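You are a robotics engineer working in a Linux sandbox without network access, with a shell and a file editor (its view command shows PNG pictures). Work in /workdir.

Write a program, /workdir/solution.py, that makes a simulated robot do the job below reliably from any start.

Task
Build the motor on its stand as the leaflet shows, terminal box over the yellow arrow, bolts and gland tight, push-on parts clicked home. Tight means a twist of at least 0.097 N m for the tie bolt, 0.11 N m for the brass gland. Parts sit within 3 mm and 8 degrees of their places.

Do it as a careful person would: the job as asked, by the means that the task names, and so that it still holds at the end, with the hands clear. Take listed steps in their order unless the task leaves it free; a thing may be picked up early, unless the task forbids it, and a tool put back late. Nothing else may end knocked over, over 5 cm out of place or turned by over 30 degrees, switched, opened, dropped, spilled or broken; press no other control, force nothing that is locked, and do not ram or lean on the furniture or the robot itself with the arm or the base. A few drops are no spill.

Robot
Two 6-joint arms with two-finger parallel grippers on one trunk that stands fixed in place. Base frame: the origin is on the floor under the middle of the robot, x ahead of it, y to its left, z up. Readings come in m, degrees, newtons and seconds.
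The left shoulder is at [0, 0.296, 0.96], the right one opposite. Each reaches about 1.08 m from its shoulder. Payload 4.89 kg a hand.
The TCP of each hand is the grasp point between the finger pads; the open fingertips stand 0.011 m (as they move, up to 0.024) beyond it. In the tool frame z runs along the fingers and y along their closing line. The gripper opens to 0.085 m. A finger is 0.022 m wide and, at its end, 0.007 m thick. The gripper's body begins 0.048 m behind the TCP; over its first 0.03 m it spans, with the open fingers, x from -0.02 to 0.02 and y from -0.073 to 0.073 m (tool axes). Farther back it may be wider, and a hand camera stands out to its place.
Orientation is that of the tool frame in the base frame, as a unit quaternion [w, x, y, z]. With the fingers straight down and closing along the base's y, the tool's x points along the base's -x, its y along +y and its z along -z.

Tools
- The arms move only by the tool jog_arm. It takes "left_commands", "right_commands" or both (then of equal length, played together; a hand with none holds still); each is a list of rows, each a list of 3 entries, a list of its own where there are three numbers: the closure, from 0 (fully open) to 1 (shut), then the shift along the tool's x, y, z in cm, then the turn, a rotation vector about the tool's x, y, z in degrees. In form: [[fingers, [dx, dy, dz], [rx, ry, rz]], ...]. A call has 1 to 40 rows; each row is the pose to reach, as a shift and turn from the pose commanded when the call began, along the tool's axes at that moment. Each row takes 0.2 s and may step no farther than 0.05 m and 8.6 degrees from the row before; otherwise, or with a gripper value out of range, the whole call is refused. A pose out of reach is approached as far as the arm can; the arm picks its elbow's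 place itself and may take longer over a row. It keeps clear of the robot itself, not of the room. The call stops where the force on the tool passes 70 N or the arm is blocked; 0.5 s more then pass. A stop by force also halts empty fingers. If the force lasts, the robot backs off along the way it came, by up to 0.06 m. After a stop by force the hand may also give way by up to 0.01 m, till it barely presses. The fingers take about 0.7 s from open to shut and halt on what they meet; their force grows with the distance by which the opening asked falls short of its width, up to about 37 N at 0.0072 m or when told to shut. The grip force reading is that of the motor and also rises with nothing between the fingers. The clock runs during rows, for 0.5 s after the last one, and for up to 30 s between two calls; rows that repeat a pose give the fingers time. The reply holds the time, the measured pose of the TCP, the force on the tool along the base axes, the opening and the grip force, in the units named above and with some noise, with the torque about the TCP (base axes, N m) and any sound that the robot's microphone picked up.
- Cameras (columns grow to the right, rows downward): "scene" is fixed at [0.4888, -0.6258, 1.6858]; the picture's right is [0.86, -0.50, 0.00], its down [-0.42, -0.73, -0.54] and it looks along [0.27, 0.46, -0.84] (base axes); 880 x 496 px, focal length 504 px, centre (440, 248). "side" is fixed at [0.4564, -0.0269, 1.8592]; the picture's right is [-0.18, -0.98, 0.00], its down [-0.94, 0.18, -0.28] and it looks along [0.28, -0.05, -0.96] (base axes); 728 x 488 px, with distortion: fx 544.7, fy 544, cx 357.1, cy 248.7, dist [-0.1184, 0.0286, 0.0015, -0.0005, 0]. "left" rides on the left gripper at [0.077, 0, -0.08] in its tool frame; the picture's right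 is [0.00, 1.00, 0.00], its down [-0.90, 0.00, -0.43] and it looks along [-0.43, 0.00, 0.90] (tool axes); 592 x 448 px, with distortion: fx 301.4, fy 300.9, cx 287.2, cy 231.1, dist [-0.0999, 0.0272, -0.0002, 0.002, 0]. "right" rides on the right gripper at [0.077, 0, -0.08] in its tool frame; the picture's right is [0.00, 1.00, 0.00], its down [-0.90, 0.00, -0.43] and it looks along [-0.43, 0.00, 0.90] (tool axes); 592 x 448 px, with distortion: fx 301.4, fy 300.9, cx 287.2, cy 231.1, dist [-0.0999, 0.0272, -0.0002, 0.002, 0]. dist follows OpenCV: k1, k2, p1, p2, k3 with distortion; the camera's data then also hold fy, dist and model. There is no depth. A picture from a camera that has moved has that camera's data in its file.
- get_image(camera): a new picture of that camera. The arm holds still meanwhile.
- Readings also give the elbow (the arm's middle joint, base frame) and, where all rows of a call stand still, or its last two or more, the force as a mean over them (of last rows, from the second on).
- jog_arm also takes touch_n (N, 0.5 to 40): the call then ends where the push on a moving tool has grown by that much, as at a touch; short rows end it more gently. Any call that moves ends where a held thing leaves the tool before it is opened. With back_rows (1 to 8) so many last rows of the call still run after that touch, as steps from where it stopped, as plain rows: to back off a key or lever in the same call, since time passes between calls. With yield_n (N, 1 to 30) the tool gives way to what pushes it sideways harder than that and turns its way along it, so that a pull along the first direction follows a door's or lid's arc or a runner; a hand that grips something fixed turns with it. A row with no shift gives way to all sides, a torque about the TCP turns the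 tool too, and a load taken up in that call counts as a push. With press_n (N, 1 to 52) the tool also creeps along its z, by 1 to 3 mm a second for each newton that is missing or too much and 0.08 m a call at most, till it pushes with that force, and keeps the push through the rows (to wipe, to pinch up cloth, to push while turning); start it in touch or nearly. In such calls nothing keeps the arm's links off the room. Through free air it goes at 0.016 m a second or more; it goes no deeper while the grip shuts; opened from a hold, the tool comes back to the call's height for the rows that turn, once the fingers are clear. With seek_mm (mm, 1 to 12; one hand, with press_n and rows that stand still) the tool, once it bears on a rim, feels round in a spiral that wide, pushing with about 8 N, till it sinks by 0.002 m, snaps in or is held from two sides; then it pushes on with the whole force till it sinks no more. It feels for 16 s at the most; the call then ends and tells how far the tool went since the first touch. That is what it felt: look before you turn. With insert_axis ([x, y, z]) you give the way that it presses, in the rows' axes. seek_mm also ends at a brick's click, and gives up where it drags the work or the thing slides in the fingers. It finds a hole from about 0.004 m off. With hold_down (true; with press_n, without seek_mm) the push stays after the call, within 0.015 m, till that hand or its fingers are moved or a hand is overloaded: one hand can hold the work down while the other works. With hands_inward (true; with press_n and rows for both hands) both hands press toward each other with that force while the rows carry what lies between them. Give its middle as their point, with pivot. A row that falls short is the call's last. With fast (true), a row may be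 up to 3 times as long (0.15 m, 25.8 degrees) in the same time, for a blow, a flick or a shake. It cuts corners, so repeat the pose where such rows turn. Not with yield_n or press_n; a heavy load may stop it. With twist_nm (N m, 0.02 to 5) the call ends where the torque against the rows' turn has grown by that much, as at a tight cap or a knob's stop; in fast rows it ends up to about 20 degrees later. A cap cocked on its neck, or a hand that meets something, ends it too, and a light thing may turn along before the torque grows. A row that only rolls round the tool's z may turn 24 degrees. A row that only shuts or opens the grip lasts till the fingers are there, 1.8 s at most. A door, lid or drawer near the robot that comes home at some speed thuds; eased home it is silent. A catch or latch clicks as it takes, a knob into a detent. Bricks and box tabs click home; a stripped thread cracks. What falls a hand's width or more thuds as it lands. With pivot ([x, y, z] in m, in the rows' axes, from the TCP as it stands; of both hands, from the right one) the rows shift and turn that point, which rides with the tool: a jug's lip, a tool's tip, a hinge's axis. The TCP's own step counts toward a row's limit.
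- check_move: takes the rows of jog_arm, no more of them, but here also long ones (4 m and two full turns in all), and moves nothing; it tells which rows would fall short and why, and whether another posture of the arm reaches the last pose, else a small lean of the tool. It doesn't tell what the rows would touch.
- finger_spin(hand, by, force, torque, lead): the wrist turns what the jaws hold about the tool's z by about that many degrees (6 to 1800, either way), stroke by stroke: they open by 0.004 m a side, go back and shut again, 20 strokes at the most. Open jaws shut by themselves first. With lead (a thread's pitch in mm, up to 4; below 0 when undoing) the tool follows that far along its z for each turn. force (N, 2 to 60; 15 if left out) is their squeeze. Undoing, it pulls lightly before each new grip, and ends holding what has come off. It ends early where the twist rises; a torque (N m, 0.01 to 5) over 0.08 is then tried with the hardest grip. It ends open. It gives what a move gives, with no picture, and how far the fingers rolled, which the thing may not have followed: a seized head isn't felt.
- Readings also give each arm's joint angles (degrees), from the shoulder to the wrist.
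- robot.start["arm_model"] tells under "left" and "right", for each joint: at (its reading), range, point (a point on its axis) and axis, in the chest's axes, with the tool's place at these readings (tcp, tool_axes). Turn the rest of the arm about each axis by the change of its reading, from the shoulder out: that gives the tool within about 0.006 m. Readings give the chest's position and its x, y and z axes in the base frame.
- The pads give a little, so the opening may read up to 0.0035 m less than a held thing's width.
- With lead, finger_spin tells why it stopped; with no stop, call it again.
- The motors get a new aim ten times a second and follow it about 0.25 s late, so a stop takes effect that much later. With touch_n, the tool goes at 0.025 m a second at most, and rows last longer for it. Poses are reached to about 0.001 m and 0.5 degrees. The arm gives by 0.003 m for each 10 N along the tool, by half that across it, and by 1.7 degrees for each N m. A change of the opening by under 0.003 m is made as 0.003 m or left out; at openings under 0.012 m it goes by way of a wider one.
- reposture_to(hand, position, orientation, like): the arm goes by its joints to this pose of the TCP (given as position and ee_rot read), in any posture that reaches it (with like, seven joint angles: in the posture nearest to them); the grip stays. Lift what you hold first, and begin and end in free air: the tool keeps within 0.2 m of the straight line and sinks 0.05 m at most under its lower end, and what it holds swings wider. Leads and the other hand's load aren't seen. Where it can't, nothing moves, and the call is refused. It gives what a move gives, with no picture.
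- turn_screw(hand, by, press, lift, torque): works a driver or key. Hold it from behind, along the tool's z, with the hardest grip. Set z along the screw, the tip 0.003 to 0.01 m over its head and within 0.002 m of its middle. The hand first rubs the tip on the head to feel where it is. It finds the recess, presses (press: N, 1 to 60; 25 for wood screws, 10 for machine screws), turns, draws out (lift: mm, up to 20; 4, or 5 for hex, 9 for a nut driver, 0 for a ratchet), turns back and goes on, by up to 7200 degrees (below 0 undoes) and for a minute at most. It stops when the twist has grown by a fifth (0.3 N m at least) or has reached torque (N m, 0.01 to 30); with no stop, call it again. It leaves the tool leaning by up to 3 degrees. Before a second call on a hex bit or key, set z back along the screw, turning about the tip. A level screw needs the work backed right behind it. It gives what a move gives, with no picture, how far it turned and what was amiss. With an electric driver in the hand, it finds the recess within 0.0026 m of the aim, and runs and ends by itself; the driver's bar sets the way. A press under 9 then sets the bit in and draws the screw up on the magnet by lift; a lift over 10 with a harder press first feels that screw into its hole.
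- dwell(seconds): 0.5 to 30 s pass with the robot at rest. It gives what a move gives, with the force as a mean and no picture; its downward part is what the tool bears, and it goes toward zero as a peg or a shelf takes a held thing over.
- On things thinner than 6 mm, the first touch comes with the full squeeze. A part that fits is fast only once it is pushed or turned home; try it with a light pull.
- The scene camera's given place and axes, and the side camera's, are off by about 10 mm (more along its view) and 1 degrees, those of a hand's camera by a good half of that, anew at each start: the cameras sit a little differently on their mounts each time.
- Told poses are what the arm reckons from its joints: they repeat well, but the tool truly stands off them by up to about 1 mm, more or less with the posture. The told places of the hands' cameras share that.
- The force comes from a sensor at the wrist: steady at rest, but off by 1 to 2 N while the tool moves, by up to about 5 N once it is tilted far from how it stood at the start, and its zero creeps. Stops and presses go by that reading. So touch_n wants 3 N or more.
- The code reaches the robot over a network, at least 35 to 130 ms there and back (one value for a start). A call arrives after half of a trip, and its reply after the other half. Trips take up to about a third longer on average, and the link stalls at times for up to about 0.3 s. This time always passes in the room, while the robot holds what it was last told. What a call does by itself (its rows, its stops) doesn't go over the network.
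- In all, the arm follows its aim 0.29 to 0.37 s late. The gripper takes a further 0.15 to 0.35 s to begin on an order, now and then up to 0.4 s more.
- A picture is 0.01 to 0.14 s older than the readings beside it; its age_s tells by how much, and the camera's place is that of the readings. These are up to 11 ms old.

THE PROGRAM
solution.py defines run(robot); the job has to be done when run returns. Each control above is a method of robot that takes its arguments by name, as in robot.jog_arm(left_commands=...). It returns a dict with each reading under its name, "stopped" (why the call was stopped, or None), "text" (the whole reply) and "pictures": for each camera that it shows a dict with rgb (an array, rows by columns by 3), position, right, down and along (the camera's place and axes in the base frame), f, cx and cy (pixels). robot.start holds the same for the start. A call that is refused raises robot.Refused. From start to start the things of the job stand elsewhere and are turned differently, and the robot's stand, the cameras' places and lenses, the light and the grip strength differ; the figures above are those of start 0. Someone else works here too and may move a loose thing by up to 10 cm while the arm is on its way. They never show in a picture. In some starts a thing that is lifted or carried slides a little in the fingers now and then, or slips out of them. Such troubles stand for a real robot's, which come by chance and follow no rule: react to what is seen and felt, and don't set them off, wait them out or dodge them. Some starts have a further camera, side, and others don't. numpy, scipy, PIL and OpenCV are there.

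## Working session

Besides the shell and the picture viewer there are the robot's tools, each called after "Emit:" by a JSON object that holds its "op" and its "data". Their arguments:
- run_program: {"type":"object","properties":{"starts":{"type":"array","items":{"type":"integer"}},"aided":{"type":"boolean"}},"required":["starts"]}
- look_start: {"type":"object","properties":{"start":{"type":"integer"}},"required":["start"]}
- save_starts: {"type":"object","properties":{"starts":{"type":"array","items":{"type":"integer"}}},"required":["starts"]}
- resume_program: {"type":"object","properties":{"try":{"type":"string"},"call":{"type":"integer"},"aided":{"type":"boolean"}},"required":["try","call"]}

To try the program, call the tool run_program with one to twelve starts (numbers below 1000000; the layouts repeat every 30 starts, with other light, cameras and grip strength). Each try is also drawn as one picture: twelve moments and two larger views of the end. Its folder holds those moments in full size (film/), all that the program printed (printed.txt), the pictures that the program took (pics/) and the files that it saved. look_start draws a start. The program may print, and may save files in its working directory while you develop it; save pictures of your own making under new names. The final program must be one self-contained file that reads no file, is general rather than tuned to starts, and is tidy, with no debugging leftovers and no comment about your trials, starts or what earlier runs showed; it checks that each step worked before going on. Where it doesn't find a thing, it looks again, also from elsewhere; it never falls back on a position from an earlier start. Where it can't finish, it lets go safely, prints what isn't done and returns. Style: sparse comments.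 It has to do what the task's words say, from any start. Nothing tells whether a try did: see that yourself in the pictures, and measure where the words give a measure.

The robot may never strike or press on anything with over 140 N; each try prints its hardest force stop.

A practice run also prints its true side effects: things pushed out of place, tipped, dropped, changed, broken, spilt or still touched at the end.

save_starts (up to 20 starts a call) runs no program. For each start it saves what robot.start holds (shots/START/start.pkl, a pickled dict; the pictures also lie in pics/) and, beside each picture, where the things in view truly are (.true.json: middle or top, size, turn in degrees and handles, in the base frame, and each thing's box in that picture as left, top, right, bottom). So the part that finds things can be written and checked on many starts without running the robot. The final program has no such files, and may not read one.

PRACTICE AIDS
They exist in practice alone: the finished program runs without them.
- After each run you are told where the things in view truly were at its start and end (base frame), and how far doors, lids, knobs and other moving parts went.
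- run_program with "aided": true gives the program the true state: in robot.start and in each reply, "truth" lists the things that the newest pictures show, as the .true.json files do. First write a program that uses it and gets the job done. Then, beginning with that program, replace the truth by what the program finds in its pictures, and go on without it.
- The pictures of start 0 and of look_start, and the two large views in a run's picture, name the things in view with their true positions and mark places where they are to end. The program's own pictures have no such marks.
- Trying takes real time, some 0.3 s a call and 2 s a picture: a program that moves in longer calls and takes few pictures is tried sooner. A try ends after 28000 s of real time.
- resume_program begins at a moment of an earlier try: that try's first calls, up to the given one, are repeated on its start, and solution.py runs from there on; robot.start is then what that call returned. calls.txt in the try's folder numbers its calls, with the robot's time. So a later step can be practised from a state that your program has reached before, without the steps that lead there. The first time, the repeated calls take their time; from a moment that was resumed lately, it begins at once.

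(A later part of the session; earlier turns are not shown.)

```bash
cd /workdir; cat src/00_head.py src/10_solids.py src/20_parts.py
```

```text
"""Builds the small motor on its stand in the order of the leaflet."""
import collections
import functools
import itertools
import operator

import cv2
import numpy as np
from scipy.optimize import least_squares
from scipy.spatial.transform import Rotation

MM = 0.001
X, Y, Z = np.eye(3)
first = operator.itemgetter(0)


class Trouble(Exception):
    """A step did not go as planned."""


# ---------------------------------------------------------------- poses

def turn(axis, degrees):
    return cv2.Rodrigues(np.asarray(axis, float) * np.radians(degrees))[0]


def frame(position=(0, 0, 0), rotation=None):
    pose = np.eye(4)
    pose[:3, 3] = position
    if rotation is not None:
        pose[:3, :3] = rotation
    return pose


def inverse(pose):
    return frame(-pose[:3, :3].T @ pose[:3, 3], pose[:3, :3].T)


def carry(pose, points):
    return np.asarray(points) @ pose[:3, :3].T + pose[:3, 3]


def shifted(pose, by):
    return frame(pose[:3, 3] + by, pose[:3, :3])


def nudged(pose, step, pivot):
    """The pose turned by the rotation vector step[3:] about pivot and moved by step[:3]."""
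    rotation = cv2.Rodrigues(np.array(step[3:], float))[0]
    return frame(pivot + step[:3] - rotation @ pivot, rotation) @ pose


def swung(pose, axis, degrees, pivot):
    return nudged(pose, np.r_[0, 0, 0, np.radians(degrees) * unit(axis)], pivot)


def rotvec(rotation):
    return Rotation.from_matrix(rotation).as_rotvec()


def between(a, b, share):
    rotation = cv2.Rodrigues(share * rotvec(b[:3, :3] @ a[:3, :3].T))[0] @ a[:3, :3]
    return frame(a[:3, 3] + share * (b[:3, 3] - a[:3, 3]), rotation)


def apart(a, b):
    """Distance and angle (degrees) between two poses."""
    return norm(a[:3, 3] - b[:3, 3]), np.degrees(norm(rotvec(a[:3, :3].T @ b[:3, :3])))


def norm(v):
    return np.linalg.norm(v, axis=-1)


def unit(v):
    v = np.asarray(v, float)
    return v / np.maximum(norm(v), 1e-12)[..., None]


def angle(a, b):
    return np.degrees(np.arccos(np.clip(unit(a) @ unit(b), -1, 1)))


def heading(v):
    return np.degrees(np.arctan2(v[1], v[0]))


def wrapped(degrees, period=360):
    return (degrees + period / 2) % period - period / 2


def polar(radius, degrees):
    return radius * np.array([np.cos(np.radians(degrees)), np.sin(np.radians(degrees))])


# ---------------------------------------------------------------- solids (given in mm)

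SKIN = 0.4 * MM
# Brightness, red and blue as logarithms against the bench top's colour, then how much each of them varies.
PAINTS = {
    'bench': (-0.05, 0, 0, 0.25, 0.05, 0.05), 'grey': (0.15, 0.16, 0.16, 0.22, 0.04, 0.04),
    'iron': (-0.1, 0.23, 0.09, 0.3, 0.04, 0.04), 'steel': (0, 0.13, 0.13, 0.5, 0.07, 0.07),
    'white': (0.5, 0.19, 0.11, 0.17, 0.045, 0.05), 'dark': (-0.65, 0.17, 0.16, 0.25, 0.05, 0.06),
    'blue': (-0.2, -0.1, 0.42, 0.5, 0.22, 0.13), 'green': (-0.05, -0.38, -0.22, 0.3, 0.1, 0.07),
    'red': (0, 0.8, 0.02, 0.3, 0.2, 0.1), 'orange': (0.1, 0.6, -0.33, 0.3, 0.15, 0.14),
    'brass': (0.25, 0.24, -0.22, 0.35, 0.07, 0.13),
}
PAINT_NAMES, PAINT_TABLE = list(PAINTS), np.array(list(PAINTS.values()))


def segment(a, b):
    """Points and tangents along a straight edge, each standing for about 2 mm of it."""
    a, b = np.array(a, float), np.array(b, float)
    count = max(1, round(norm(b - a) / 2))
    points = a + (np.arange(count)[:, None] + 0.5) / count * (b - a)
    return np.hstack([points * MM, np.tile(unit(b - a), (count, 1))])


def outline(corners, z):
    return np.vstack([segment((*a, z), (*b, z)) for a, b in zip(corners, np.roll(corners, -1, 0))])


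def circle(radius, z, at=(0, 0)):
    a = np.linspace(0, 2 * np.pi, max(12, round(np.pi * radius)), endpoint=False)
    c, s = np.cos(a), np.sin(a)
    return np.c_[(at[0] + radius * c) * MM, (at[1] + radius * s) * MM, 0 * a + z * MM, -s, c, 0 * a]


def rectangle(x0, x1, y0, y1):
    return np.array([(x0, y0), (x1, y0), (x1, y1), (x0, y1)], float)


def hexagon(flats, at=(0, 0)):
    return np.array([polar(flats / np.sqrt(3), 60 * k) for k in range(6)]) + at


def turned(corners, degrees):
    return np.asarray(corners, float) @ turn(Z, degrees)[:2, :2].T


def slab(start, step, low, high):
    step = np.where(np.abs(step) < 1e-9, 1e-9, step)
    a, b = (low - start) / step, (high - start) / step
    return np.maximum(np.minimum(a, b), 0), np.minimum(np.maximum(a, b), 1)


def corner_distance(side, end):
    return np.hypot(np.maximum(side, 0), np.maximum(end, 0)) + np.minimum(np.maximum(side, end), 0)


class Round:
    """A cylinder or tube along z. Of its edges, 't' is the top, 'b' the bottom, 'i' the bore, 's' the sides."""

    def __init__(self, radius, z0, z1, bore=0, at=(0, 0), edges='tbis', paint='steel'):
        self.radius, self.z0, self.z1, self.bore = radius * MM, z0 * MM, z1 * MM, bore * MM
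        self.at, self.paint = np.array(at) * MM, paint
        rims = (('t', radius, z1), ('b', radius, z0), ('i', bore, z1))
        self.lines = [circle(r, z, at) for key, r, z in rims if key in edges and r]
        self.side = segment((0, 0, z0), (0, 0, z1)) if 's' in edges else None
        self.hull = np.array([(*(polar(radius, a) + at), z) for a in range(0, 360, 15) for z in (z0, z1)]) * MM

    def contours(self, eye):
        towards = eye[:2] - self.at
        if self.side is None or norm(towards) < 1.05 * self.radius:
            return []
        half = np.degrees(np.arccos(self.radius / norm(towards)))
        return [self.side + np.r_[self.at + polar(self.radius, heading(towards) + sign * half), 0, 0, 0, 0]
                for sign in (-1, 1)]

    def distance(self, points):
        rho = np.hypot(points[..., 0] - self.at[0], points[..., 1] - self.at[1])
        side = np.maximum(rho - self.radius, self.bore - rho) if self.bore else rho - self.radius
        return corner_distance(side, np.maximum(self.z0 - points[..., 2], points[..., 2] - self.z1))

    def hides(self, eye, points):
        step, start = points - eye, eye[:2] - self.at
        a = step[:, 0] ** 2 + step[:, 1] ** 2 + 1e-12
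        middle = -(step[:, :2] @ start) / a

        def half(radius):
            return np.sqrt(np.maximum(middle ** 2 - (start @ start - radius ** 2) / a, 0))

        enter, leave = slab(eye[2], step[:, 2], self.z0 + SKIN, self.z1 - SKIN)
        outer = half(self.radius - SKIN)
        enter, leave = np.maximum(enter, middle - outer), np.minimum(leave, middle + outer)
        if not self.bore:
            return enter < leave
        inner = half(self.bore + SKIN)
        return (enter < leave) & ((enter < middle - inner) | (leave > middle + inner))

    def surface(self, spacing):
        """Points with outward normals."""
        rows = []
        heights = np.linspace(self.z0, self.z1, int((self.z1 - self.z0) / spacing) + 2)
        radii = np.linspace(self.bore, self.radius, int((self.radius - self.bore) / spacing) + 2)
        rings = [(self.radius, z, 1, 0) for z in heights]
        rings += [(r, z, 0, up) for r in (radii[1:] + radii[:-1]) / 2 for z, up in ((self.z0, -1), (self.z1, 1))]
        for r, z, out, up in rings:
            a = np.linspace(0, 2 * np.pi, max(6, int(2 * np.pi * r / spacing)), endpoint=False)
            c, s = np.cos(a), np.sin(a)
            rows.append(np.c_[self.at[0] + r * c, self.at[1] + r * s, 0 * a + z, out * c, out * s, 0 * a + up])
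        return np.vstack(rows)


class Prism:
    """A convex outline (anticlockwise) raised along z; edges as for Round."""

    def __init__(self, corners, z0, z1, edges='tbs', paint='steel'):
        corners = np.array(corners, float)
        self.corners, self.z0, self.z1, self.paint = corners * MM, z0 * MM, z1 * MM, paint
        along = unit(np.roll(corners, -1, 0) - corners)
        self.normals = np.c_[along[:, 1], -along[:, 0]]
        self.offsets = (self.normals * self.corners).sum(1)
        self.hull = np.array([(*corner, z) for corner in corners for z in (z0, z1)]) * MM
        self.lines = [outline(corners, z) for key, z in (('t', z1), ('b', z0)) if key in edges]
        if 's' in edges:
            self.lines += [segment((*c, z0), (*c, z1)) for c in corners]

    def contours(self, eye):
        return []

    def distance(self, points):
        side = (points[..., :2] @ self.normals.T - self.offsets).max(-1)
        return corner_distance(side, np.maximum(self.z0 - points[..., 2], points[..., 2] - self.z1))

    def hides(self, eye, points):
        step = points - eye
        enter, leave = slab(eye[2], step[:, 2], self.z0 + SKIN, self.z1 - SKIN)
        a, b = slab(self.normals @ eye[:2], step[:, :2] @ self.normals.T, -10.0, self.offsets - SKIN)
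        return np.maximum(enter, a.max(1)) < np.minimum(leave, b.min(1))

    def surface(self, spacing):
        rows = []
        heights = np.linspace(self.z0, self.z1, int((self.z1 - self.z0) / spacing) + 2)
        for a, b, normal in zip(self.corners, np.roll(self.corners, -1, 0), self.normals):
            line = np.linspace(a, b, int(norm(b - a) / spacing) + 1, endpoint=False)
            rows += [np.c_[line, np.tile((z, *normal, 0), (len(line), 1))] for z in heights]
        low, high = self.corners.min(0), self.corners.max(0)
        grid = np.meshgrid(*(np.linspace(a, b, int((b - a) / spacing) + 3)[1:-1] for a, b in zip(low, high)))
        grid = np.dstack(grid).reshape(-1, 2)
        grid = grid[(grid @ self.normals.T < self.offsets).all(1)]
        rows += [np.c_[grid, np.tile((z, 0, 0, up), (len(grid), 1))] for z, up in ((self.z0, -1), (self.z1, 1))]
        return np.vstack(rows)


class Shape:
    """Solids and further visible lines of one rigid thing."""

    def __init__(self, solids, lines=(), spacing=4 * MM):
        self.solids = solids
        self.lines = [line for solid in solids for line in solid.lines] + list(lines)
        skins = [solid.surface(spacing) for solid in solids]
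        paints = np.concatenate([[PAINT_NAMES.index(solid.paint)] * len(skin) for solid, skin in zip(solids, skins)])
        skin = np.vstack(skins)
        outside = self.distance(skin[:, :3] + 0.5 * MM * skin[:, 3:]) > -0.1 * MM
        self.points, self.normals, self.paints = skin[outside, :3], skin[outside, 3:], paints[outside]
        self.middle = (self.points.min(0) + self.points.max(0)) / 2
        self.reach = norm(self.points - self.middle).max()

    def dense(self):
        return np.vstack([solid.surface(1.3 * MM)[:, :3] for solid in self.solids])

    def distance(self, points):
        return np.min([solid.distance(points) for solid in self.solids], 0)

    def hides(self, eye, points):
        return np.any([solid.hides(eye, points) for solid in self.solids], 0)

    def edges(self, eye):
        return self.lines + [line for solid in self.solids for line in solid.contours(eye)]


# ---------------------------------------------------------------- the parts, each upright with its foot at z = 0

QUARTERS = (0, 90, 180, 270)
EARS = [polar(50, 45 + a) for a in QUARTERS]
BOX, BOSS, CUP = (0, -80), (40, -80), (-74, 0)
RACK = [(91, 34.5 - 48 * k) for k in range(4)]
PEGS = {'bearing': (-94, 112), 'second bearing': (-94, 52), 'washer': (-94, -8), 'seal': (-94, -63), 'collar': (35, 30)}
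HOLDER = (75.5, 104.2)


def stator_shape():
    fins = [a + b for a in QUARTERS for b in (-28, -17, -5.6, 5.6, 17, 28)]
    comb = [(38, -21), (47.5, -25.5), (53.5, -6), (53.5, 6), (47.5, 25.5), (38, 21)]
    rim = np.vstack([circle(43, 80), circle(39.6, 80)])
    rim = rim[np.abs(wrapped(np.degrees(np.arctan2(rim[:, 1], rim[:, 0])) - 45, 90)) > 6]
    lines = [rim, np.vstack([segment((*polar(44, a), 77), (*polar(53.5, a), 77)) for a in fins])]
    lines += [circle(32.5, 76), outline(rectangle(-16.5, 16.5, -12, 12) + BOX, 48)]
    solids = [Round(43, 0, 80, 39.6, edges='', paint='blue'), Round(39.6, 10, 66, 23, edges='', paint='dark'),
              Round(33, 66, 76, 26, edges='', paint='orange'),
              Prism(rectangle(-22, 22, -18, 18) + BOX, 0, 43, paint='blue'),
              Prism(rectangle(-18.5, 18.5, -14.5, 14.5) + BOX, 43, 48, edges='t', paint='blue'),
              Prism(rectangle(-12, 12, -63, -53), 0, 36, edges='', paint='blue'),
              Round(11.5, 0, 49, 8.3, BOSS, paint='blue'), Round(17.3, 2, 33.5, 15.5, CUP, paint='dark')]
    solids += [Prism(turned(comb, a), 3, 77, edges='', paint='blue') for a in QUARTERS]
    return Shape(solids, lines)


def shield_shape():
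    ear = [(38, -14), (58, -6), (58, 6), (38, 14)]
    edge = [(43, -13), (58, -6), (58, 6), (43, 13)] + [polar(45, a) for a in (30, 45, 60)]
    solids = [Round(45, 0, 12, edges='', paint='blue'), Round(21, 12, 25.5, 6.5, edges='tis', paint='blue')]
    solids += [Prism(turned(ear, 45 + a), 0, 12, edges='', paint='blue') for a in QUARTERS]
    lines = [outline(np.vstack([turned(edge, 45 + a) for a in QUARTERS]), 12)]
    return Shape(solids, lines + [circle(3.5, 12, at) for at in EARS])


def fan_shape():
    blades = [Prism(turned(rectangle(12, 41, -0.7, 0.7), 40 * k), 2, 14, edges='', paint='white') for k in range(9)]
    return Shape([Round(42, 0, 2, edges='t', paint='white'), Round(12, 2, 27, 5.8, edges='tis', paint='white')] + blades)


def ring_shape(radius, height, bore, paint):
    return Shape([Round(radius, 0, height, bore, paint=paint)], (), 2.5 * MM)


SHAPES = {
    'stand': Shape(
        [Prism(rectangle(-74.5, 74.5, -74.5, 74.5), 0, 10, edges='t', paint='iron'),
         Prism([(0, -74), (12, -60.5), (-12, -60.5)], 9.5, 10.2, edges='t', paint='brass'),
         Round(58, 10, 35, 25, edges='tis', paint='iron')]
        + [Round(3.2, 35, 42, at=(x, 0), edges='s') for x in (-50, 50)]
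        + [Round(5, 10, 14, at=(x, y), edges='t') for x in (-65, 65) for y in (-65, 65)], (), 8 * MM),
    'tray': Shape(
        [Prism(rectangle(-128, 120, -150, 147), 0, 10, edges='t', paint='grey'), Round(20, 10, 55, 6.4, HOLDER),
         Prism(rectangle(79, 103, -128, 48), 10, 50)]
        + [Round(6, 10, 22, at=at, edges='') for at in PEGS.values()],
        [circle(4.2, 50, at) for at in RACK], 8 * MM),
    'flange': Shape(
        [Round(60, 0, 8, edges='t', paint='blue'), Round(21, 8, 20, 16.5, edges='tis', paint='blue'),
         Round(39.5, 8, 12, 36.5, edges='ti', paint='blue')]
        + [Round(5.1, 8, 16.6, 3, at, edges='ts', paint='blue') for at in EARS],
        [circle(4, 8, polar(50, a)) for a in QUARTERS] + [circle(8, 12.6)]),
    'bearing': Shape([Round(16, 0, 10, 13.5), Round(13.5, 0, 10, 8.3, edges='i', paint='red'),
                      Round(8.3, 0, 10, 5.9, edges='i')], (), 2.5 * MM),
    'stator': stator_shape(),
    'rotor': Shape([Round(4.2, 0, 20, edges='bs'), Round(5.5, 20, 48, edges='s'), Round(20.8, 48, 96.5, edges='tb'),
                    Round(21.7, 53, 91.6), Round(7.9, 96.5, 109.5, edges='ts'), Round(5.5, 109.5, 173.6, edges='s'),
                    Round(4.6, 173.6, 175, edges='t')]),
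    'washer': ring_shape(15, 4, 6, 'dark'),
    'shield': shield_shape(),
    'bolt': Shape([Round(2.6, 0, 85, edges='bs'), Prism(hexagon(12.8), 85, 99)], (), 3 * MM),
    'capacitor': Shape([Round(15, 0, 36, edges='tbs', paint='white'), Round(15, 36, 48, edges='ts', paint='dark'),
                        Round(15, 48, 56, edges='ts', paint='white')]),
    'block': Shape([Prism(rectangle(-16, 16, -11, 11), 0, 34, paint='orange')]
                   + [Round(2.5, 33.5, 34.3, at=(x, y), edges='t', paint='brass') for x in (-10, 0, 10) for y in (-5, 5)],
                   (), 3 * MM),
    'gland': Shape([Round(7.2, 0, 9, edges='bs', paint='brass'), Prism(hexagon(20), 9, 21, paint='brass'),
                    Round(8.8, 21, 27, edges='ts', paint='brass'), Round(5.2, 27, 31, edges='t', paint='brass')], (), 2.5 * MM),
    'lid': Shape([Prism(rectangle(-22, 22, -18, 18), 0, 22, paint='dark')], [outline(rectangle(-19, 19, -15, 15), 0)], 3 * MM),
    'seal': ring_shape(11, 8, 6, 'green'),
    'fan': fan_shape(),
    'collar': ring_shape(9.3, 8, 5.8, 'red'),
    'cowl': Shape([Round(61, 0, 66, edges='tbs', paint='blue'), Round(56, 66, 71.5, edges='t', paint='blue'),
                   Round(16.6, 71.5, 87, edges='ts', paint='blue')], [circle(r, 71.5) for r in (32, 34.5, 48.7)], 6 * MM),
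}

# The turn about its axis after which a thing is the same again (0: round), and the ways in which it may lie.
UP, OVER, SIDE, END = np.eye(3), turn(X, 180), turn(X, 90), turn(Y, 90)
PERIODS = {'stand': 360, 'tray': 360, 'stator': 360, 'flange': 90, 'shield': 90, 'block': 180, 'lid': 180,
           'gland': 60, 'bolt': 60}
RESTS = {'rotor': (UP, SIDE), 'bolt': (SIDE,), 'capacitor': (UP, SIDE, OVER), 'gland': (UP, SIDE),
         'block': (UP, SIDE, END, OVER), 'lid': (UP, SIDE, END), 'seal': (UP, SIDE), 'collar': (UP, SIDE)}
RINGS = ('bearing', 'washer', 'seal', 'collar')
LEVEL = ('stand', 'tray', 'stator', 'flange', 'shield', 'cowl')
# The solid by which each kind is best spotted.
CORES = {kind: shape.solids[{'stator': 2, 'bearing': 1, 'rotor': 2, 'gland': 1, 'bolt': 1}.get(kind, 0)] for kind, shape in SHAPES.items()}
CORES['capacitor'] = Round(15, 0, 56, paint='white')
```

```bash
cd /workdir; cat src/30_vision.py src/35_calib.py src/40_hand.py
```

```text
# ---------------------------------------------------------------- the hand

MOUNT = frame((0.0769, 0, -0.08), turn(Y, -25.45) @ np.c_[Y, -X, Z])
SIDEWAYS = frame(rotation=np.c_[Y, Z, X])


def tip_depth(opening):
    """How far the fingertips stand beyond the TCP."""
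    return (np.sqrt(57.15 ** 2 - (opening / MM / 2 - 4.9) ** 2) - 31.9) * MM


@functools.cache
def hand_solids(width):
    """Both fingers, opened to that many mm, and the body: outlines in the tool's (y, z), raised along its x."""
    y, z = width / 2, tip_depth(width * MM) / MM
    finger = [(rectangle(y, y + 7, z - 37, z), 11), (rectangle(y + 7, y + 12.5, z - 37, z - 6.5), 8),
              ([(y + 1, z - 37), (6, -72), (20, -76), (y + 14, z - 37)], 19),
              ([(y + 10, z - 37), (y / 4 + 46, 1.3 * z - 104), (y / 4 + 60, 1.3 * z - 102), (y + 30, z - 43)], 15)]
    fingers = []
    for corners, half in finger:
        corners = np.array(corners, float)
        fingers += [Prism(corners, -half, half, edges=''), Prism(corners[::-1] * (-1, 1), -half, half, edges='')]
    body = [Prism([(-42, -100), (42, -100), (42, -78), (22, -48), (-22, -48), (-42, -78)], -20, 20, edges=''),
            Prism(rectangle(-34, 34, -190, -99), -38, 38, edges=''),
            Prism(rectangle(-16, 16, -122, -82), -58, -30, edges=''),
            Prism(rectangle(-17, 17, -118, -80), 62, 101, edges='')]
    return fingers, body


@functools.cache
def hand_points(width):
    """Points on the fingers' ends and on the rest of the hand, in the tool's frame."""
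    fingers, body = hand_solids(width)
    return [carry(SIDEWAYS, Shape(solids, (), spacing).points).astype(np.float32)
            for solids, spacing in ((fingers[:4], 4.5 * MM), (fingers[4:] + body, 13 * MM))]


# ---------------------------------------------------------------- pictures

class View:
    """One picture of a hand's camera, placed by the tool's pose and the hand's present calibration."""

    def __init__(self, picture, hand):
        self.rgb, self.hand, self.opening = picture['rgb'], hand, hand.opening
        self.focal = np.array([picture['f'], picture.get('fy', picture['f'])])
        self.centre = np.array([picture['cx'], picture['cy']])
        self.dist = np.array(picture.get('dist', np.zeros(5)), float)
        axes = Rotation.from_matrix(np.c_[picture['right'], picture['down'], picture['along']]).as_matrix()
        self.tool, self.odd = frame(hand.pose[:3, 3], axes @ MOUNT[:3, :3].T), None
        self.fingers = hand_solids(round(hand.opening / MM))[0]
        self.held = [(hand.load.shape, self.tool @ hand.grip)] if hand.load else []
        smooth = cv2.GaussianBlur(np.sqrt(self.rgb.astype(np.float32) + 6) * 20, (0, 0), 0.6)
        gx, gy = (cv2.Scharr(smooth, -1, *d, scale=1 / 32) for d in ((1, 0), (0, 1)))
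        self.tensor = np.dstack([(gx * gx).mean(2), (gx * gy).mean(2), (gy * gy).mean(2)])

    @property
    def pose(self):
        return self.tool @ self.hand.mount

    def project(self, points):
        local = carry(inverse(self.pose), points)
        depth = np.maximum(local[..., 2], 1e-3)
        x, y = np.clip(local[..., 0] / depth, -3, 3), np.clip(local[..., 1] / depth, -3, 3)
        k1, k2, p1, p2, _ = self.dist
        r2 = x * x + y * y
        scale = 1 + r2 * (k1 + k2 * r2)
        bent = x * scale + 2 * p1 * x * y + p2 * (r2 + 2 * x * x), y * scale + p1 * (r2 + 2 * y * y) + 2 * p2 * x * y
        return np.stack(bent, -1) * self.focal + self.centre

    def directions(self, pixels):
        """Rays in the camera's own axes, with z = 1."""
        seen = ((np.asarray(pixels, float) - self.centre) / self.focal).reshape(-1, 1, 2)
        flat = cv2.undistortPoints(seen, np.eye(3), self.dist).reshape(-1, 2)
        return np.c_[flat, np.ones(len(flat))]

    def on_level(self, pixels, z):
        rays, eye = self.directions(pixels) @ self.pose[:3, :3].T, self.pose[:3, 3]
        return eye + rays * ((z - eye[2]) / np.minimum(rays[:, 2], -1e-3))[:, None]

    def inside(self, pixels, margin=3):
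        size = np.array(self.rgb.shape[1::-1])
        return ((pixels > margin) & (pixels < size - 1 - margin)).all(-1)

    def sees(self, points, others=()):
        """Which points are in the picture, hidden neither by the fingers nor by others: (shape, pose) each."""
        eye = self.pose[:3, 3]
        seen = self.inside(self.project(points))
        back = inverse(self.tool @ SIDEWAYS)
        for solid in self.fingers:
            seen &= ~solid.hides(carry(back, eye), carry(back, points))
        for shape, pose in [*others, *self.held]:
            way, offset = points - eye, carry(pose, shape.middle) - eye
            share = np.clip(way @ offset / (way * way).sum(1), 0, 1)
            near = seen & (norm(way * share[:, None] - offset) < shape.reach)
            if near.any():
                back = inverse(pose)
                seen[near] = ~shape.hides(carry(back, eye), carry(back, points[near]))
        return seen

    def sample(self, image, pixels, mode=cv2.INTER_LINEAR):
        flat = pixels.astype(np.float32).reshape(-1, 2)
        padded = np.pad(flat, ((0, -len(flat) % 1024 + 1024), (0, 0))).reshape(-1, 1024, 2)
        values = cv2.remap(image, padded, None, mode)
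        return values.reshape(-1, *image.shape[2:])[:len(flat)].reshape(*pixels.shape[:-1], *image.shape[2:])

    def edge_strength(self, pixels, normals):
        """Contrast across a line, less the contrast along it."""
        xx, xy, yy = np.moveaxis(self.sample(self.tensor, pixels), -1, 0)
        across = xx * normals[..., 0] ** 2 + 2 * xy * normals[..., 0] * normals[..., 1] + yy * normals[..., 1] ** 2
        along = xx + yy - across
        return np.maximum(np.sqrt(np.maximum(across, 0)) - 0.7 * np.sqrt(np.maximum(along, 0)), 0)


def edge_marks(shape, pose, view, others=()):
    """Visible edge points: place, pixel, normal in the picture, pixels per metre along that normal, weight."""
    eye = carry(inverse(pose), view.pose[:3, 3])
    marks = np.vstack(shape.edges(eye))
    marks = marks[~shape.hides(eye, marks[:, :3])]
    marks = marks[view.sees(carry(pose, marks[:, :3]), others)]
    points = carry(pose, marks[:, :3])
    pixels = view.project(points)
    slopes = np.stack([view.project(points + 1e-4 * axis) - pixels for axis in (X, Y, Z)], -1) / 1e-4
    along = np.einsum('nij,nj->ni', slopes, marks[:, 3:] @ pose[:3, :3].T)
    normals = unit(along[:, ::-1] * (1, -1))
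    return points, pixels, normals, np.einsum('nij,ni->nj', slopes, normals), np.minimum(norm(along) * MM, 2)


def fit(shape, pose, views, spread, others=(), search=True, axes=np.eye(3)):
    """Lays a shape's edges on the pictures. spread: how far the pose may be off along the axes (mm) and about them
    (degrees). Returns the pose, the share of edges met and their whole length in pixels."""
    spread = np.maximum(np.array(spread, float) * np.repeat([MM, np.pi / 180], 3), 1e-7)
    random, moved, met = np.random.default_rng(0), np.zeros(6), 0.0
    for scale in ((1, 0.4, 0.15) if search else ()) + (0, 0, 0):
        pivot = carry(pose, shape.middle)
        marks = [edge_marks(shape, pose, view, others) for view in views]
        points, _, _, slopes, weights = (np.concatenate(column) for column in zip(*marks))
        if weights.sum() < 8:
            return pose, 0.0, 0.0
        rows = np.c_[slopes @ axes, np.cross(points - pivot, slopes) @ axes]
        span = int(np.clip(np.percentile(norm(rows * spread), 90) * scale * 1.5 + 3, 3, 45))
        offsets = np.arange(-span, span + 0.1, 0.5)
        strength = np.vstack([view.edge_strength(pixels[:, None] + offsets[:, None] * normals[:, None], normals[:, None])
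                              for view, (_, pixels, normals, _, _) in zip(views, marks)])
        if scale:
            step = best_step(rows, strength, weights, spread * scale, random)
        else:
            step, met = settle_step(rows, strength, weights, offsets, spread, moved)
        pose, moved = nudged(pose, np.r_[axes @ step[:3], axes @ step[3:]], pivot), moved + step
    return pose, met, weights.sum()


def best_step(rows, strength, weights, spread, random):
    keep = slice(None, None, len(rows) // 400 + 1)
    rows, strength, weights = rows[keep], strength[keep], weights[keep]
    merit, size = strength / (strength + 6), strength.shape[1]
    blurs = {}

    def scores(steps, blur):
        if blur not in blurs:
            blurs[blur] = cv2.GaussianBlur(merit, (8 * blur + 1, 1), blur).ravel()
        index = np.clip((2 * steps @ rows.T + size / 2).astype(int), 0, size - 1)
        return blurs[blur][index + size * np.arange(len(rows))] @ weights

    steps = np.vstack([np.zeros(6), random.uniform(-1, 1, (900, 6)) * spread])
    for width, blur in ((0.15, 1 + size // 30), (0.07, 1 + size // 60), (0.03, 1)):
        best = steps[np.argsort(-scores(steps, blur))[:12]]
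        steps = np.vstack([best, np.repeat(best, 35, 0) + random.normal(size=(420, 6)) * width * spread])
    return steps[np.argmax(scores(steps, 1))]


def edge_peaks(strength, offsets):
    """Offset and height of the best edge near each mark."""
    inner = strength[:, 1:-1]
    peaks = (inner >= strength[:, :-2]) & (inner > strength[:, 2:])
    index = np.argmax(peaks * np.sqrt(inner) * np.exp(-offsets[1:-1] ** 2 / 6), 1)
    every = np.arange(len(index))
    a, b, c = (strength[every, index + k] for k in range(3))
    found = peaks[every, index]
    return (offsets[index + 1] + 0.25 * (a - c) / np.minimum(a - 2 * b + c, -1e-6)) * found, b * found


def settle_step(rows, strength, weights, offsets, spread, moved):
    errors, height = edge_peaks(strength, offsets)
    step = np.zeros(6)
    for _ in range(4):
        trust = weights * height / (height + 6) / (1 + ((errors - rows @ step) / 0.7) ** 2) * 0.2
        step = np.linalg.solve((rows.T * trust) @ rows + np.diag(spread ** -2), (rows.T * trust) @ errors - moved / spread ** 2)
    return step, np.average((np.abs(errors - rows @ step) < 1.2) & (height > 2.5), weights=weights)



# ---------------------------------------------------------------- where a hand's camera truly sits

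def matched_rays(views):
    """Pairs of rays to the same spot: both views' numbers and both rays."""
    sift, features, pairs = cv2.SIFT_create(contrastThreshold=0.012, enable_precise_upscale=True), [], []
    for view in views:
        keys, words = sift.detectAndCompute(cv2.cvtColor(view.rgb, cv2.COLOR_RGB2GRAY), None)
        pixels = np.array([key.pt for key in keys])
        features.append((pixels, view.directions(pixels), np.sqrt(words / words.sum(1, keepdims=True))))
    for (i, a), (j, b) in itertools.combinations(enumerate(features), 2):
        for best, second in cv2.BFMatcher().knnMatch(a[2], b[2], k=2):
            if best.distance < 0.8 * second.distance and norm(a[0][best.queryIdx] - b[0][best.trainIdx]) > 4:
                pairs.append((i, j, a[1][best.queryIdx], b[1][best.trainIdx]))
    return [np.array(column) for column in zip(*pairs)]


def finger_edges(opening):
    """Points and tangents on the clear edges of both fingertips, in the tool's frame."""
    y, z = opening / MM / 2, tip_depth(opening) / MM
    ends = [((11, 1.43, -36), (11, 1.43, -6)), ((11, 6.6, -36), (11, 6.6, -6)), ((11, 2, -37.5), (11, 7, -37.5)),
            ((-11, 0.1, -34), (-11, 0.1, -5)), ((-7, 0.1, 0), (7, 0.1, 0)), ((10, 1, -2.15), (10, 7, -2.15))]
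    edges = np.vstack([segment(np.add(a, (0, y, z)), np.add(b, (0, y, z))) for a, b in ends])
    return np.vstack([edges, edges * (1, -1, 1, 1, -1, 1)])


def calibrate(hand, views):
    """Sets hand.mount so that matched rays meet and the fingers lie where the pictures show them."""
    i, j, a, b = matched_rays(views)
    tools, edges = np.array([view.tool for view in views]), finger_edges(views[0].opening)
    spread = np.repeat([6 * MM, 0.012], 3)

    def place(step):
        hand.mount = MOUNT @ nudged(np.eye(4), step, np.zeros(3))

    def ray_gaps(step, keep):
        place(step)
        one, two = (tools @ hand.mount)[i[keep]], (tools @ hand.mount)[j[keep]]
        base = one[:, :3, 3] - two[:, :3, 3]
        ray, other = np.einsum('nij,nj->ni', one[:, :3, :3], a[keep]), np.einsum('nij,nj->ni', two[:, :3, :3], b[keep])
        slopes = [np.einsum('nij,ni->nj', camera[:, :3, :2], np.cross(base, r)) for camera, r in ((one, other), (two, ray))]
        return views[0].focal[0] * (ray * np.cross(base, other)).sum(1) / norm(np.hstack(slopes))

    def fingers(step, along=0.0):
        place(step)
        return views[0].project(carry(views[0].tool, edges[:, :3] + along * edges[:, 3:]))

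    def finger_strength(step, span):
        offsets, pixels = np.arange(-span, span + 0.1, 0.5), fingers(step)
        normals = unit((fingers(step, 1e-4) - pixels)[:, ::-1] * (1, -1))
        probes = pixels[:, None] + offsets[:, None] * normals[:, None]
        return pixels, normals, offsets, np.median([view.edge_strength(probes, normals[:, None]) for view in views], 0)

    def solve(gaps, step, scale):
        return least_squares(lambda s: np.r_[gaps(s), 0.3 * s / spread], step, loss='cauchy', f_scale=scale, x_scale=MM).x

    step = np.zeros(6)
    for gate, scale in ((15, 3), (5, 1), (2, 0.4)):
        keep = np.abs(ray_gaps(step, slice(None))) < gate
        step = solve(lambda s: ray_gaps(s, keep), step, scale)
    for reach, span in ((12, 60), (4, 20), (1, 6)):
        pixels, normals, _, strength = finger_strength(step, span)
        rows = np.array([((fingers(step + 1e-4 * axis) - pixels) * normals).sum(1) / 1e-4 for axis in np.eye(6)]).T
        step += best_step(rows, strength, np.ones(len(rows)), np.repeat([reach * MM, 0], 3), np.random.default_rng(0))
    for _ in range(2):
        pixels, normals, offsets, strength = finger_strength(step, 3)
        errors, height = edge_peaks(strength, offsets)
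        trust = 2 * height / (height + 6)
        step = solve(lambda s: np.r_[ray_gaps(s, keep), trust * (((fingers(s) - pixels) * normals).sum(1) - errors)], step, 0.4)
    place(step)


# ---------------------------------------------------------------- one arm

OPENINGS = (0, 0.0087, 0.0173, 0.0304, 0.0344, 0.0424, 0.0644, 0.0851)
CLOSURES = (1, 0.9, 0.8, 0.65, 0.6, 0.5, 0.25, 0)
WIDE = OPENINGS[-1]
DOWN = np.diag([-1.0, 1, -1])
STEP, SWING = 0.04, 7.0
ROLL_LIMIT = 172.5
HEADROOM = 14 * MM
STROKE, FIRM_TWIST = 60, 0.24


def eased(count):
    """Shares of the way for each row of a move that starts and ends gently."""
    speeds = np.r_[0.3, 0.7, np.ones(max(count - 2, 0)), 0.7, 0.3]
    return np.cumsum(speeds) / speeds.sum()


def route(poses, step=STEP):
    """Rows along a line of poses."""
    lengths = np.cumsum([0] + [max(d / step, a / SWING, 1e-6) for d, a in map(apart, poses[:-1], poses[1:])])
    places = np.interp(eased(int(np.ceil(lengths[-1]))) * lengths[-1], lengths, np.arange(len(poses)))
    return [between(poses[i], poses[i + 1], place - i) for place in places for i in [min(int(place), len(poses) - 2)]]


def leg(a, b, step=STEP, least=0.0):
    return route([a, b], step) if apart(a, b)[0] >= least else []


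class Hand:
    def __init__(self, robot, name):
        self.robot, self.name, self.reading = robot, name, robot.start
        self.side = 1 if name == 'left' else -1
        self.closure, self.mount, self.colours = 0.0, MOUNT, None
        self.load, self.grip, self.width, self.clicked = None, None, 0.0, False
        model = robot.start['arm_model'][name]
        points, across = np.array(model['point']), unit(model['axis'][1])
        tcp, along = np.array(model['tcp']), unit(model['tool_axes'][2])
        self.length = (tcp - points[5]) @ along
        wrist = tcp - self.length * along
        self.upper, self.fore, self.link = (norm(np.cross(a - b, across)) for a, b in (
            (points[3], points[1]), (points[4], points[3]), (wrist, points[4])))
        self.offset = (wrist - points[0]) @ across
        self.shoulder = points[0] @ np.array(robot.start['chest axes']) + robot.start['chest position']

    def read(self, key):
        return np.array(self.reading[f'{self.name}_{key}'], float)

    @property
    def pose(self):
        return frame(self.read('position'), Rotation.from_quat(np.roll(self.read('ee_rot'), -1)).as_matrix())

    @property
    def opening(self):
        return min(max(float(self.read('opening')), 0.0), WIDE)

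    def posture(self, poses):
        """For tool poses: the reach to spare, the wrist's roll, and points on the wrist's and forearm's axes."""
        along, wrist = poses[..., :3, 2], poses[..., :3, 3] - self.length * poses[..., :3, 2]
        way = wrist - self.shoulder
        bearing = np.arctan2(way[..., 1], way[..., 0]) - np.arcsin(np.clip(self.offset / norm(way[..., :2]), -1, 1))
        across = np.stack([-np.sin(bearing), np.cos(bearing), 0 * bearing], -1)
        out = unit(np.cross(along, across))
        joint = wrist - self.link * out
        end = joint - self.offset * across
        span = norm(end - self.shoulder)
        roll = np.degrees(np.arctan2((poses[..., :3, 1] * out).sum(-1), -(poses[..., :3, 0] * out).sum(-1)))
        back = unit(self.shoulder - end)
        bend = np.arccos(np.clip((self.fore ** 2 + span ** 2 - self.upper ** 2) / (2 * self.fore * span), -1, 1))[..., None]
        forearm = np.cos(bend) * back + np.sin(bend) * np.cross(across, back)
        limbs = np.stack([wrist, joint, (joint + end) / 2, end, end + 0.1 * forearm, end + 0.2 * forearm], -2)
        return self.upper + self.fore - span, roll, limbs

    def strain(self, tools, relief, rise):
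        """For each tool pose, the cost of the arm's posture there and that much higher up."""
        raised = tools.copy()
        raised[:, 2, 3] += rise
        slack, roll, limbs = self.posture(tools)
        slack = np.minimum(slack, self.posture(raised)[0])
        fine = (slack > 6 * MM) & (np.abs(roll) < ROLL_LIMIT) & (relief.depth(limbs, True) < -0.065)
        return np.where(fine, 3 * np.exp(-np.abs(slack) / (15 * MM)) + (roll / 150) ** 2 + (roll / 160) ** 36, np.inf)

    @property
    def foot(self):
        return (self.pose @ self.grip)[2, 3]

    def command(self, control, **arguments):
        try:
            self.reading = getattr(self.robot, control)(**arguments)
        except self.robot.Refused as refusal:
            raise Trouble(f'the {self.name} arm refused: {refusal}') from refusal
        self.clicked |= any(word in self.reading['text'].partition('heard:')[2] for word in ('snap', 'click'))
        if self.load and ('left the tool' in (self.reading['stopped'] or '') or self.opening < self.width / 2):
            thing = self.give_up_load()
            thing.lost = True
            raise Trouble(f'the {thing.name} slipped out of the fingers')

    def give_up_load(self):
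        thing, self.load = self.load, None
        thing.pose = self.pose @ self.grip
        return thing

    def jog(self, poses, opening=None, origin=None, **options):
        """Runs through the poses, a row each, from where the tool is or is taken to be. Returns why it stopped, if it did."""
        if opening is not None:
            self.closure = float(np.interp(opening, OPENINGS, CLOSURES))
        poses = list(poses)
        while poses:
            back, rows = inverse(self.pose if origin is None else origin), []
            while poses and len(rows) < 40:
                step = back @ poses[0]
                spin = np.degrees(rotvec(step[:3, :3]))
                if rows and norm(spin) > 120:
                    break
                rows.append([self.closure, (100 * step[:3, 3]).tolist(), spin.tolist()])
                poses.pop(0)
            self.command('jog_arm', **{f'{self.name}_commands': rows}, **options)
            if self.reading['stopped']:
                return self.reading['stopped']
        return None

    def press(self, force, rows=6, **options):
        """Pushes straight down with that force."""
        self.jog([self.pose] * rows, press_n=force, insert_axis=(-self.pose[2, :3]).tolist(), **options)

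    def spin(self, turns, pitch):
        """Runs a screw in between upright fingers till it draws tight."""
        for _ in range(int(turns / 2) + 1):
            self.command('finger_spin', hand=self.name, by=720, torque=0.1, lead=pitch)
            if self.reading['stopped']:
                break

    def wrench(self, tool, centre, flats):
        """One stroke round an upright hexagon with the hardest grip, and back with open fingers.
        Returns whether it stuck fast: the twist is high, or the corners force the fingers apart."""
        self.jog([self.pose] * 3)
        idle, idle_twist = self.read('force'), self.read('wrist_torque')[2]
        stroke, least, stuck = [tool], np.inf, False
        self.set_fingers(0)
        if abs(self.opening - flats) > 4 * MM:
            self.set_fingers(flats + 9 * MM)
            raise Trouble('the fingers did not close on the hexagon')
        while len(stroke) <= STROKE / 10 and not stuck:
            give = np.clip(self.read('force') - idle, -6, 6) * (0.1, 0.1, 0) * MM
            least, centre = min(least, self.opening), centre + give
            steps = [swung(shifted(stroke[-1], give), Z, -a, centre) for a in (5, 10, 10, 10)]
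            self.jog(steps, origin=stroke[-1])
            stroke.append(steps[-1])
            forced_apart = least < flats + 0.9 * MM and self.opening > least + 0.7 * MM
            stuck = forced_apart or self.read('wrist_torque')[2] - idle_twist > FIRM_TWIST
            note('wrench', len(stroke), self.opening / MM, self.read('wrist_torque')[2] - idle_twist, self.read('force') - idle, versus(SPY, 'bolt' if flats < 0.015 else 'gland', frame(centre - 0.08 * Z))[-52:])
        self.set_fingers(flats + 9 * MM)
        self.jog(route(stroke[::-1]))
        return stuck

    def set_fingers(self, opening):
        self.jog([self.pose], opening)
        self.jog([self.pose] * 2)

    def rise(self, by):
        goal = self.within_reach(shifted(self.pose, by * Z))
        self.jog(leg(self.pose, goal, 12 * MM) + [goal])

    def feel(self, goal, force, step=1.2 * MM):
        """Creeps to the goal. Returns whether it touched something first."""
        return bool(self.jog(leg(self.pose, goal, step) + [goal], touch_n=force))

    def look(self):
        return View(self.robot.get_image(camera=self.name)['pictures'][self.name], self)

    def within_reach(self, pose):
        """The pose, drawn toward the shoulder as far as need be."""
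        for _ in range(4):
            lack = max(5 * MM - self.posture(pose)[0], 0)
            pose = shifted(pose, 1.1 * lack * unit((self.shoulder - pose[:3, 3]) * (1, 1, 0)))
        return pose

    def arc(self, a, b):
        """Poses from a to b that turn about the vertical the way the wrist can."""
        shortest = wrapped(heading(b[:3, 1]) - heading(a[:3, 1]))
        for swing in (shortest, shortest - np.copysign(360, shortest)):
            level, shares = frame(b[:3, 3], turn(Z, -swing) @ b[:3, :3]), np.linspace(0, 1, 61)
            poses = np.array([between(a, level, share) for share in shares])
            for pose, share in zip(poses, shares):
                pose[:3, :3] = turn(Z, share * swing) @ pose[:3, :3]
            if np.abs(np.diff(self.posture(poses)[1])).max() < 90:
                break
        return poses

    def travel(self, goal, relief, opening=None, land=True):
        """Goes up, across and down to the goal, clear of the relief with all that the hand holds.
        Without land, it stays as high over the goal as it must to keep clear."""
        points = np.vstack([part[::3] for width in (self.opening, opening or self.opening) for part in hand_points(round(width / MM))])
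        if self.load:
            points = np.vstack([points, carry(self.grip, self.load.shape.points)])
        start = self.pose
        way = self.arc(start, goal)
        for _ in range(2):
            need = np.array([pose[2, 3] + max(relief.depth(carry(pose, points)) + HEADROOM, 0) for pose in way])
            way[:, 2, 3] = np.minimum(np.maximum.accumulate(need), np.maximum.accumulate(need[::-1])[::-1])
            way[:, 2, 3] = (way[:, 2, 3] - 4 * MM * np.abs(np.subtract.outer(*[np.arange(len(way))] * 2))).max(1)
            way = np.array([self.within_reach(pose) for pose in way])
        goal = goal if land else way[-1]
        if self.jog(leg(start, way[0], least=2 * MM)) or self.jog(route(way) + leg(way[-1], goal, least=2 * MM) + [goal], opening):
            raise Trouble(f'the {self.name} arm was stopped on its way: {self.reading["stopped"]}')

    def settle(self, goal, tolerance=0.4 * MM):
        """Comes to a goal close by, always from the same side, since the joints stick a little."""
        away = 4 * MM * Z + 2 * MM * unit(np.cross(Z, goal[:3, 3] - self.shoulder))
        for _ in range(4):
            self.jog(leg(self.pose, shifted(goal, away), 10 * MM) + [shifted(goal, share * away) for share in (1, 0.6, 0.2, 0, 0)])
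            distance, degrees = apart(self.pose, goal)
            if distance + degrees * MM < 1.5 * tolerance:
                break
```

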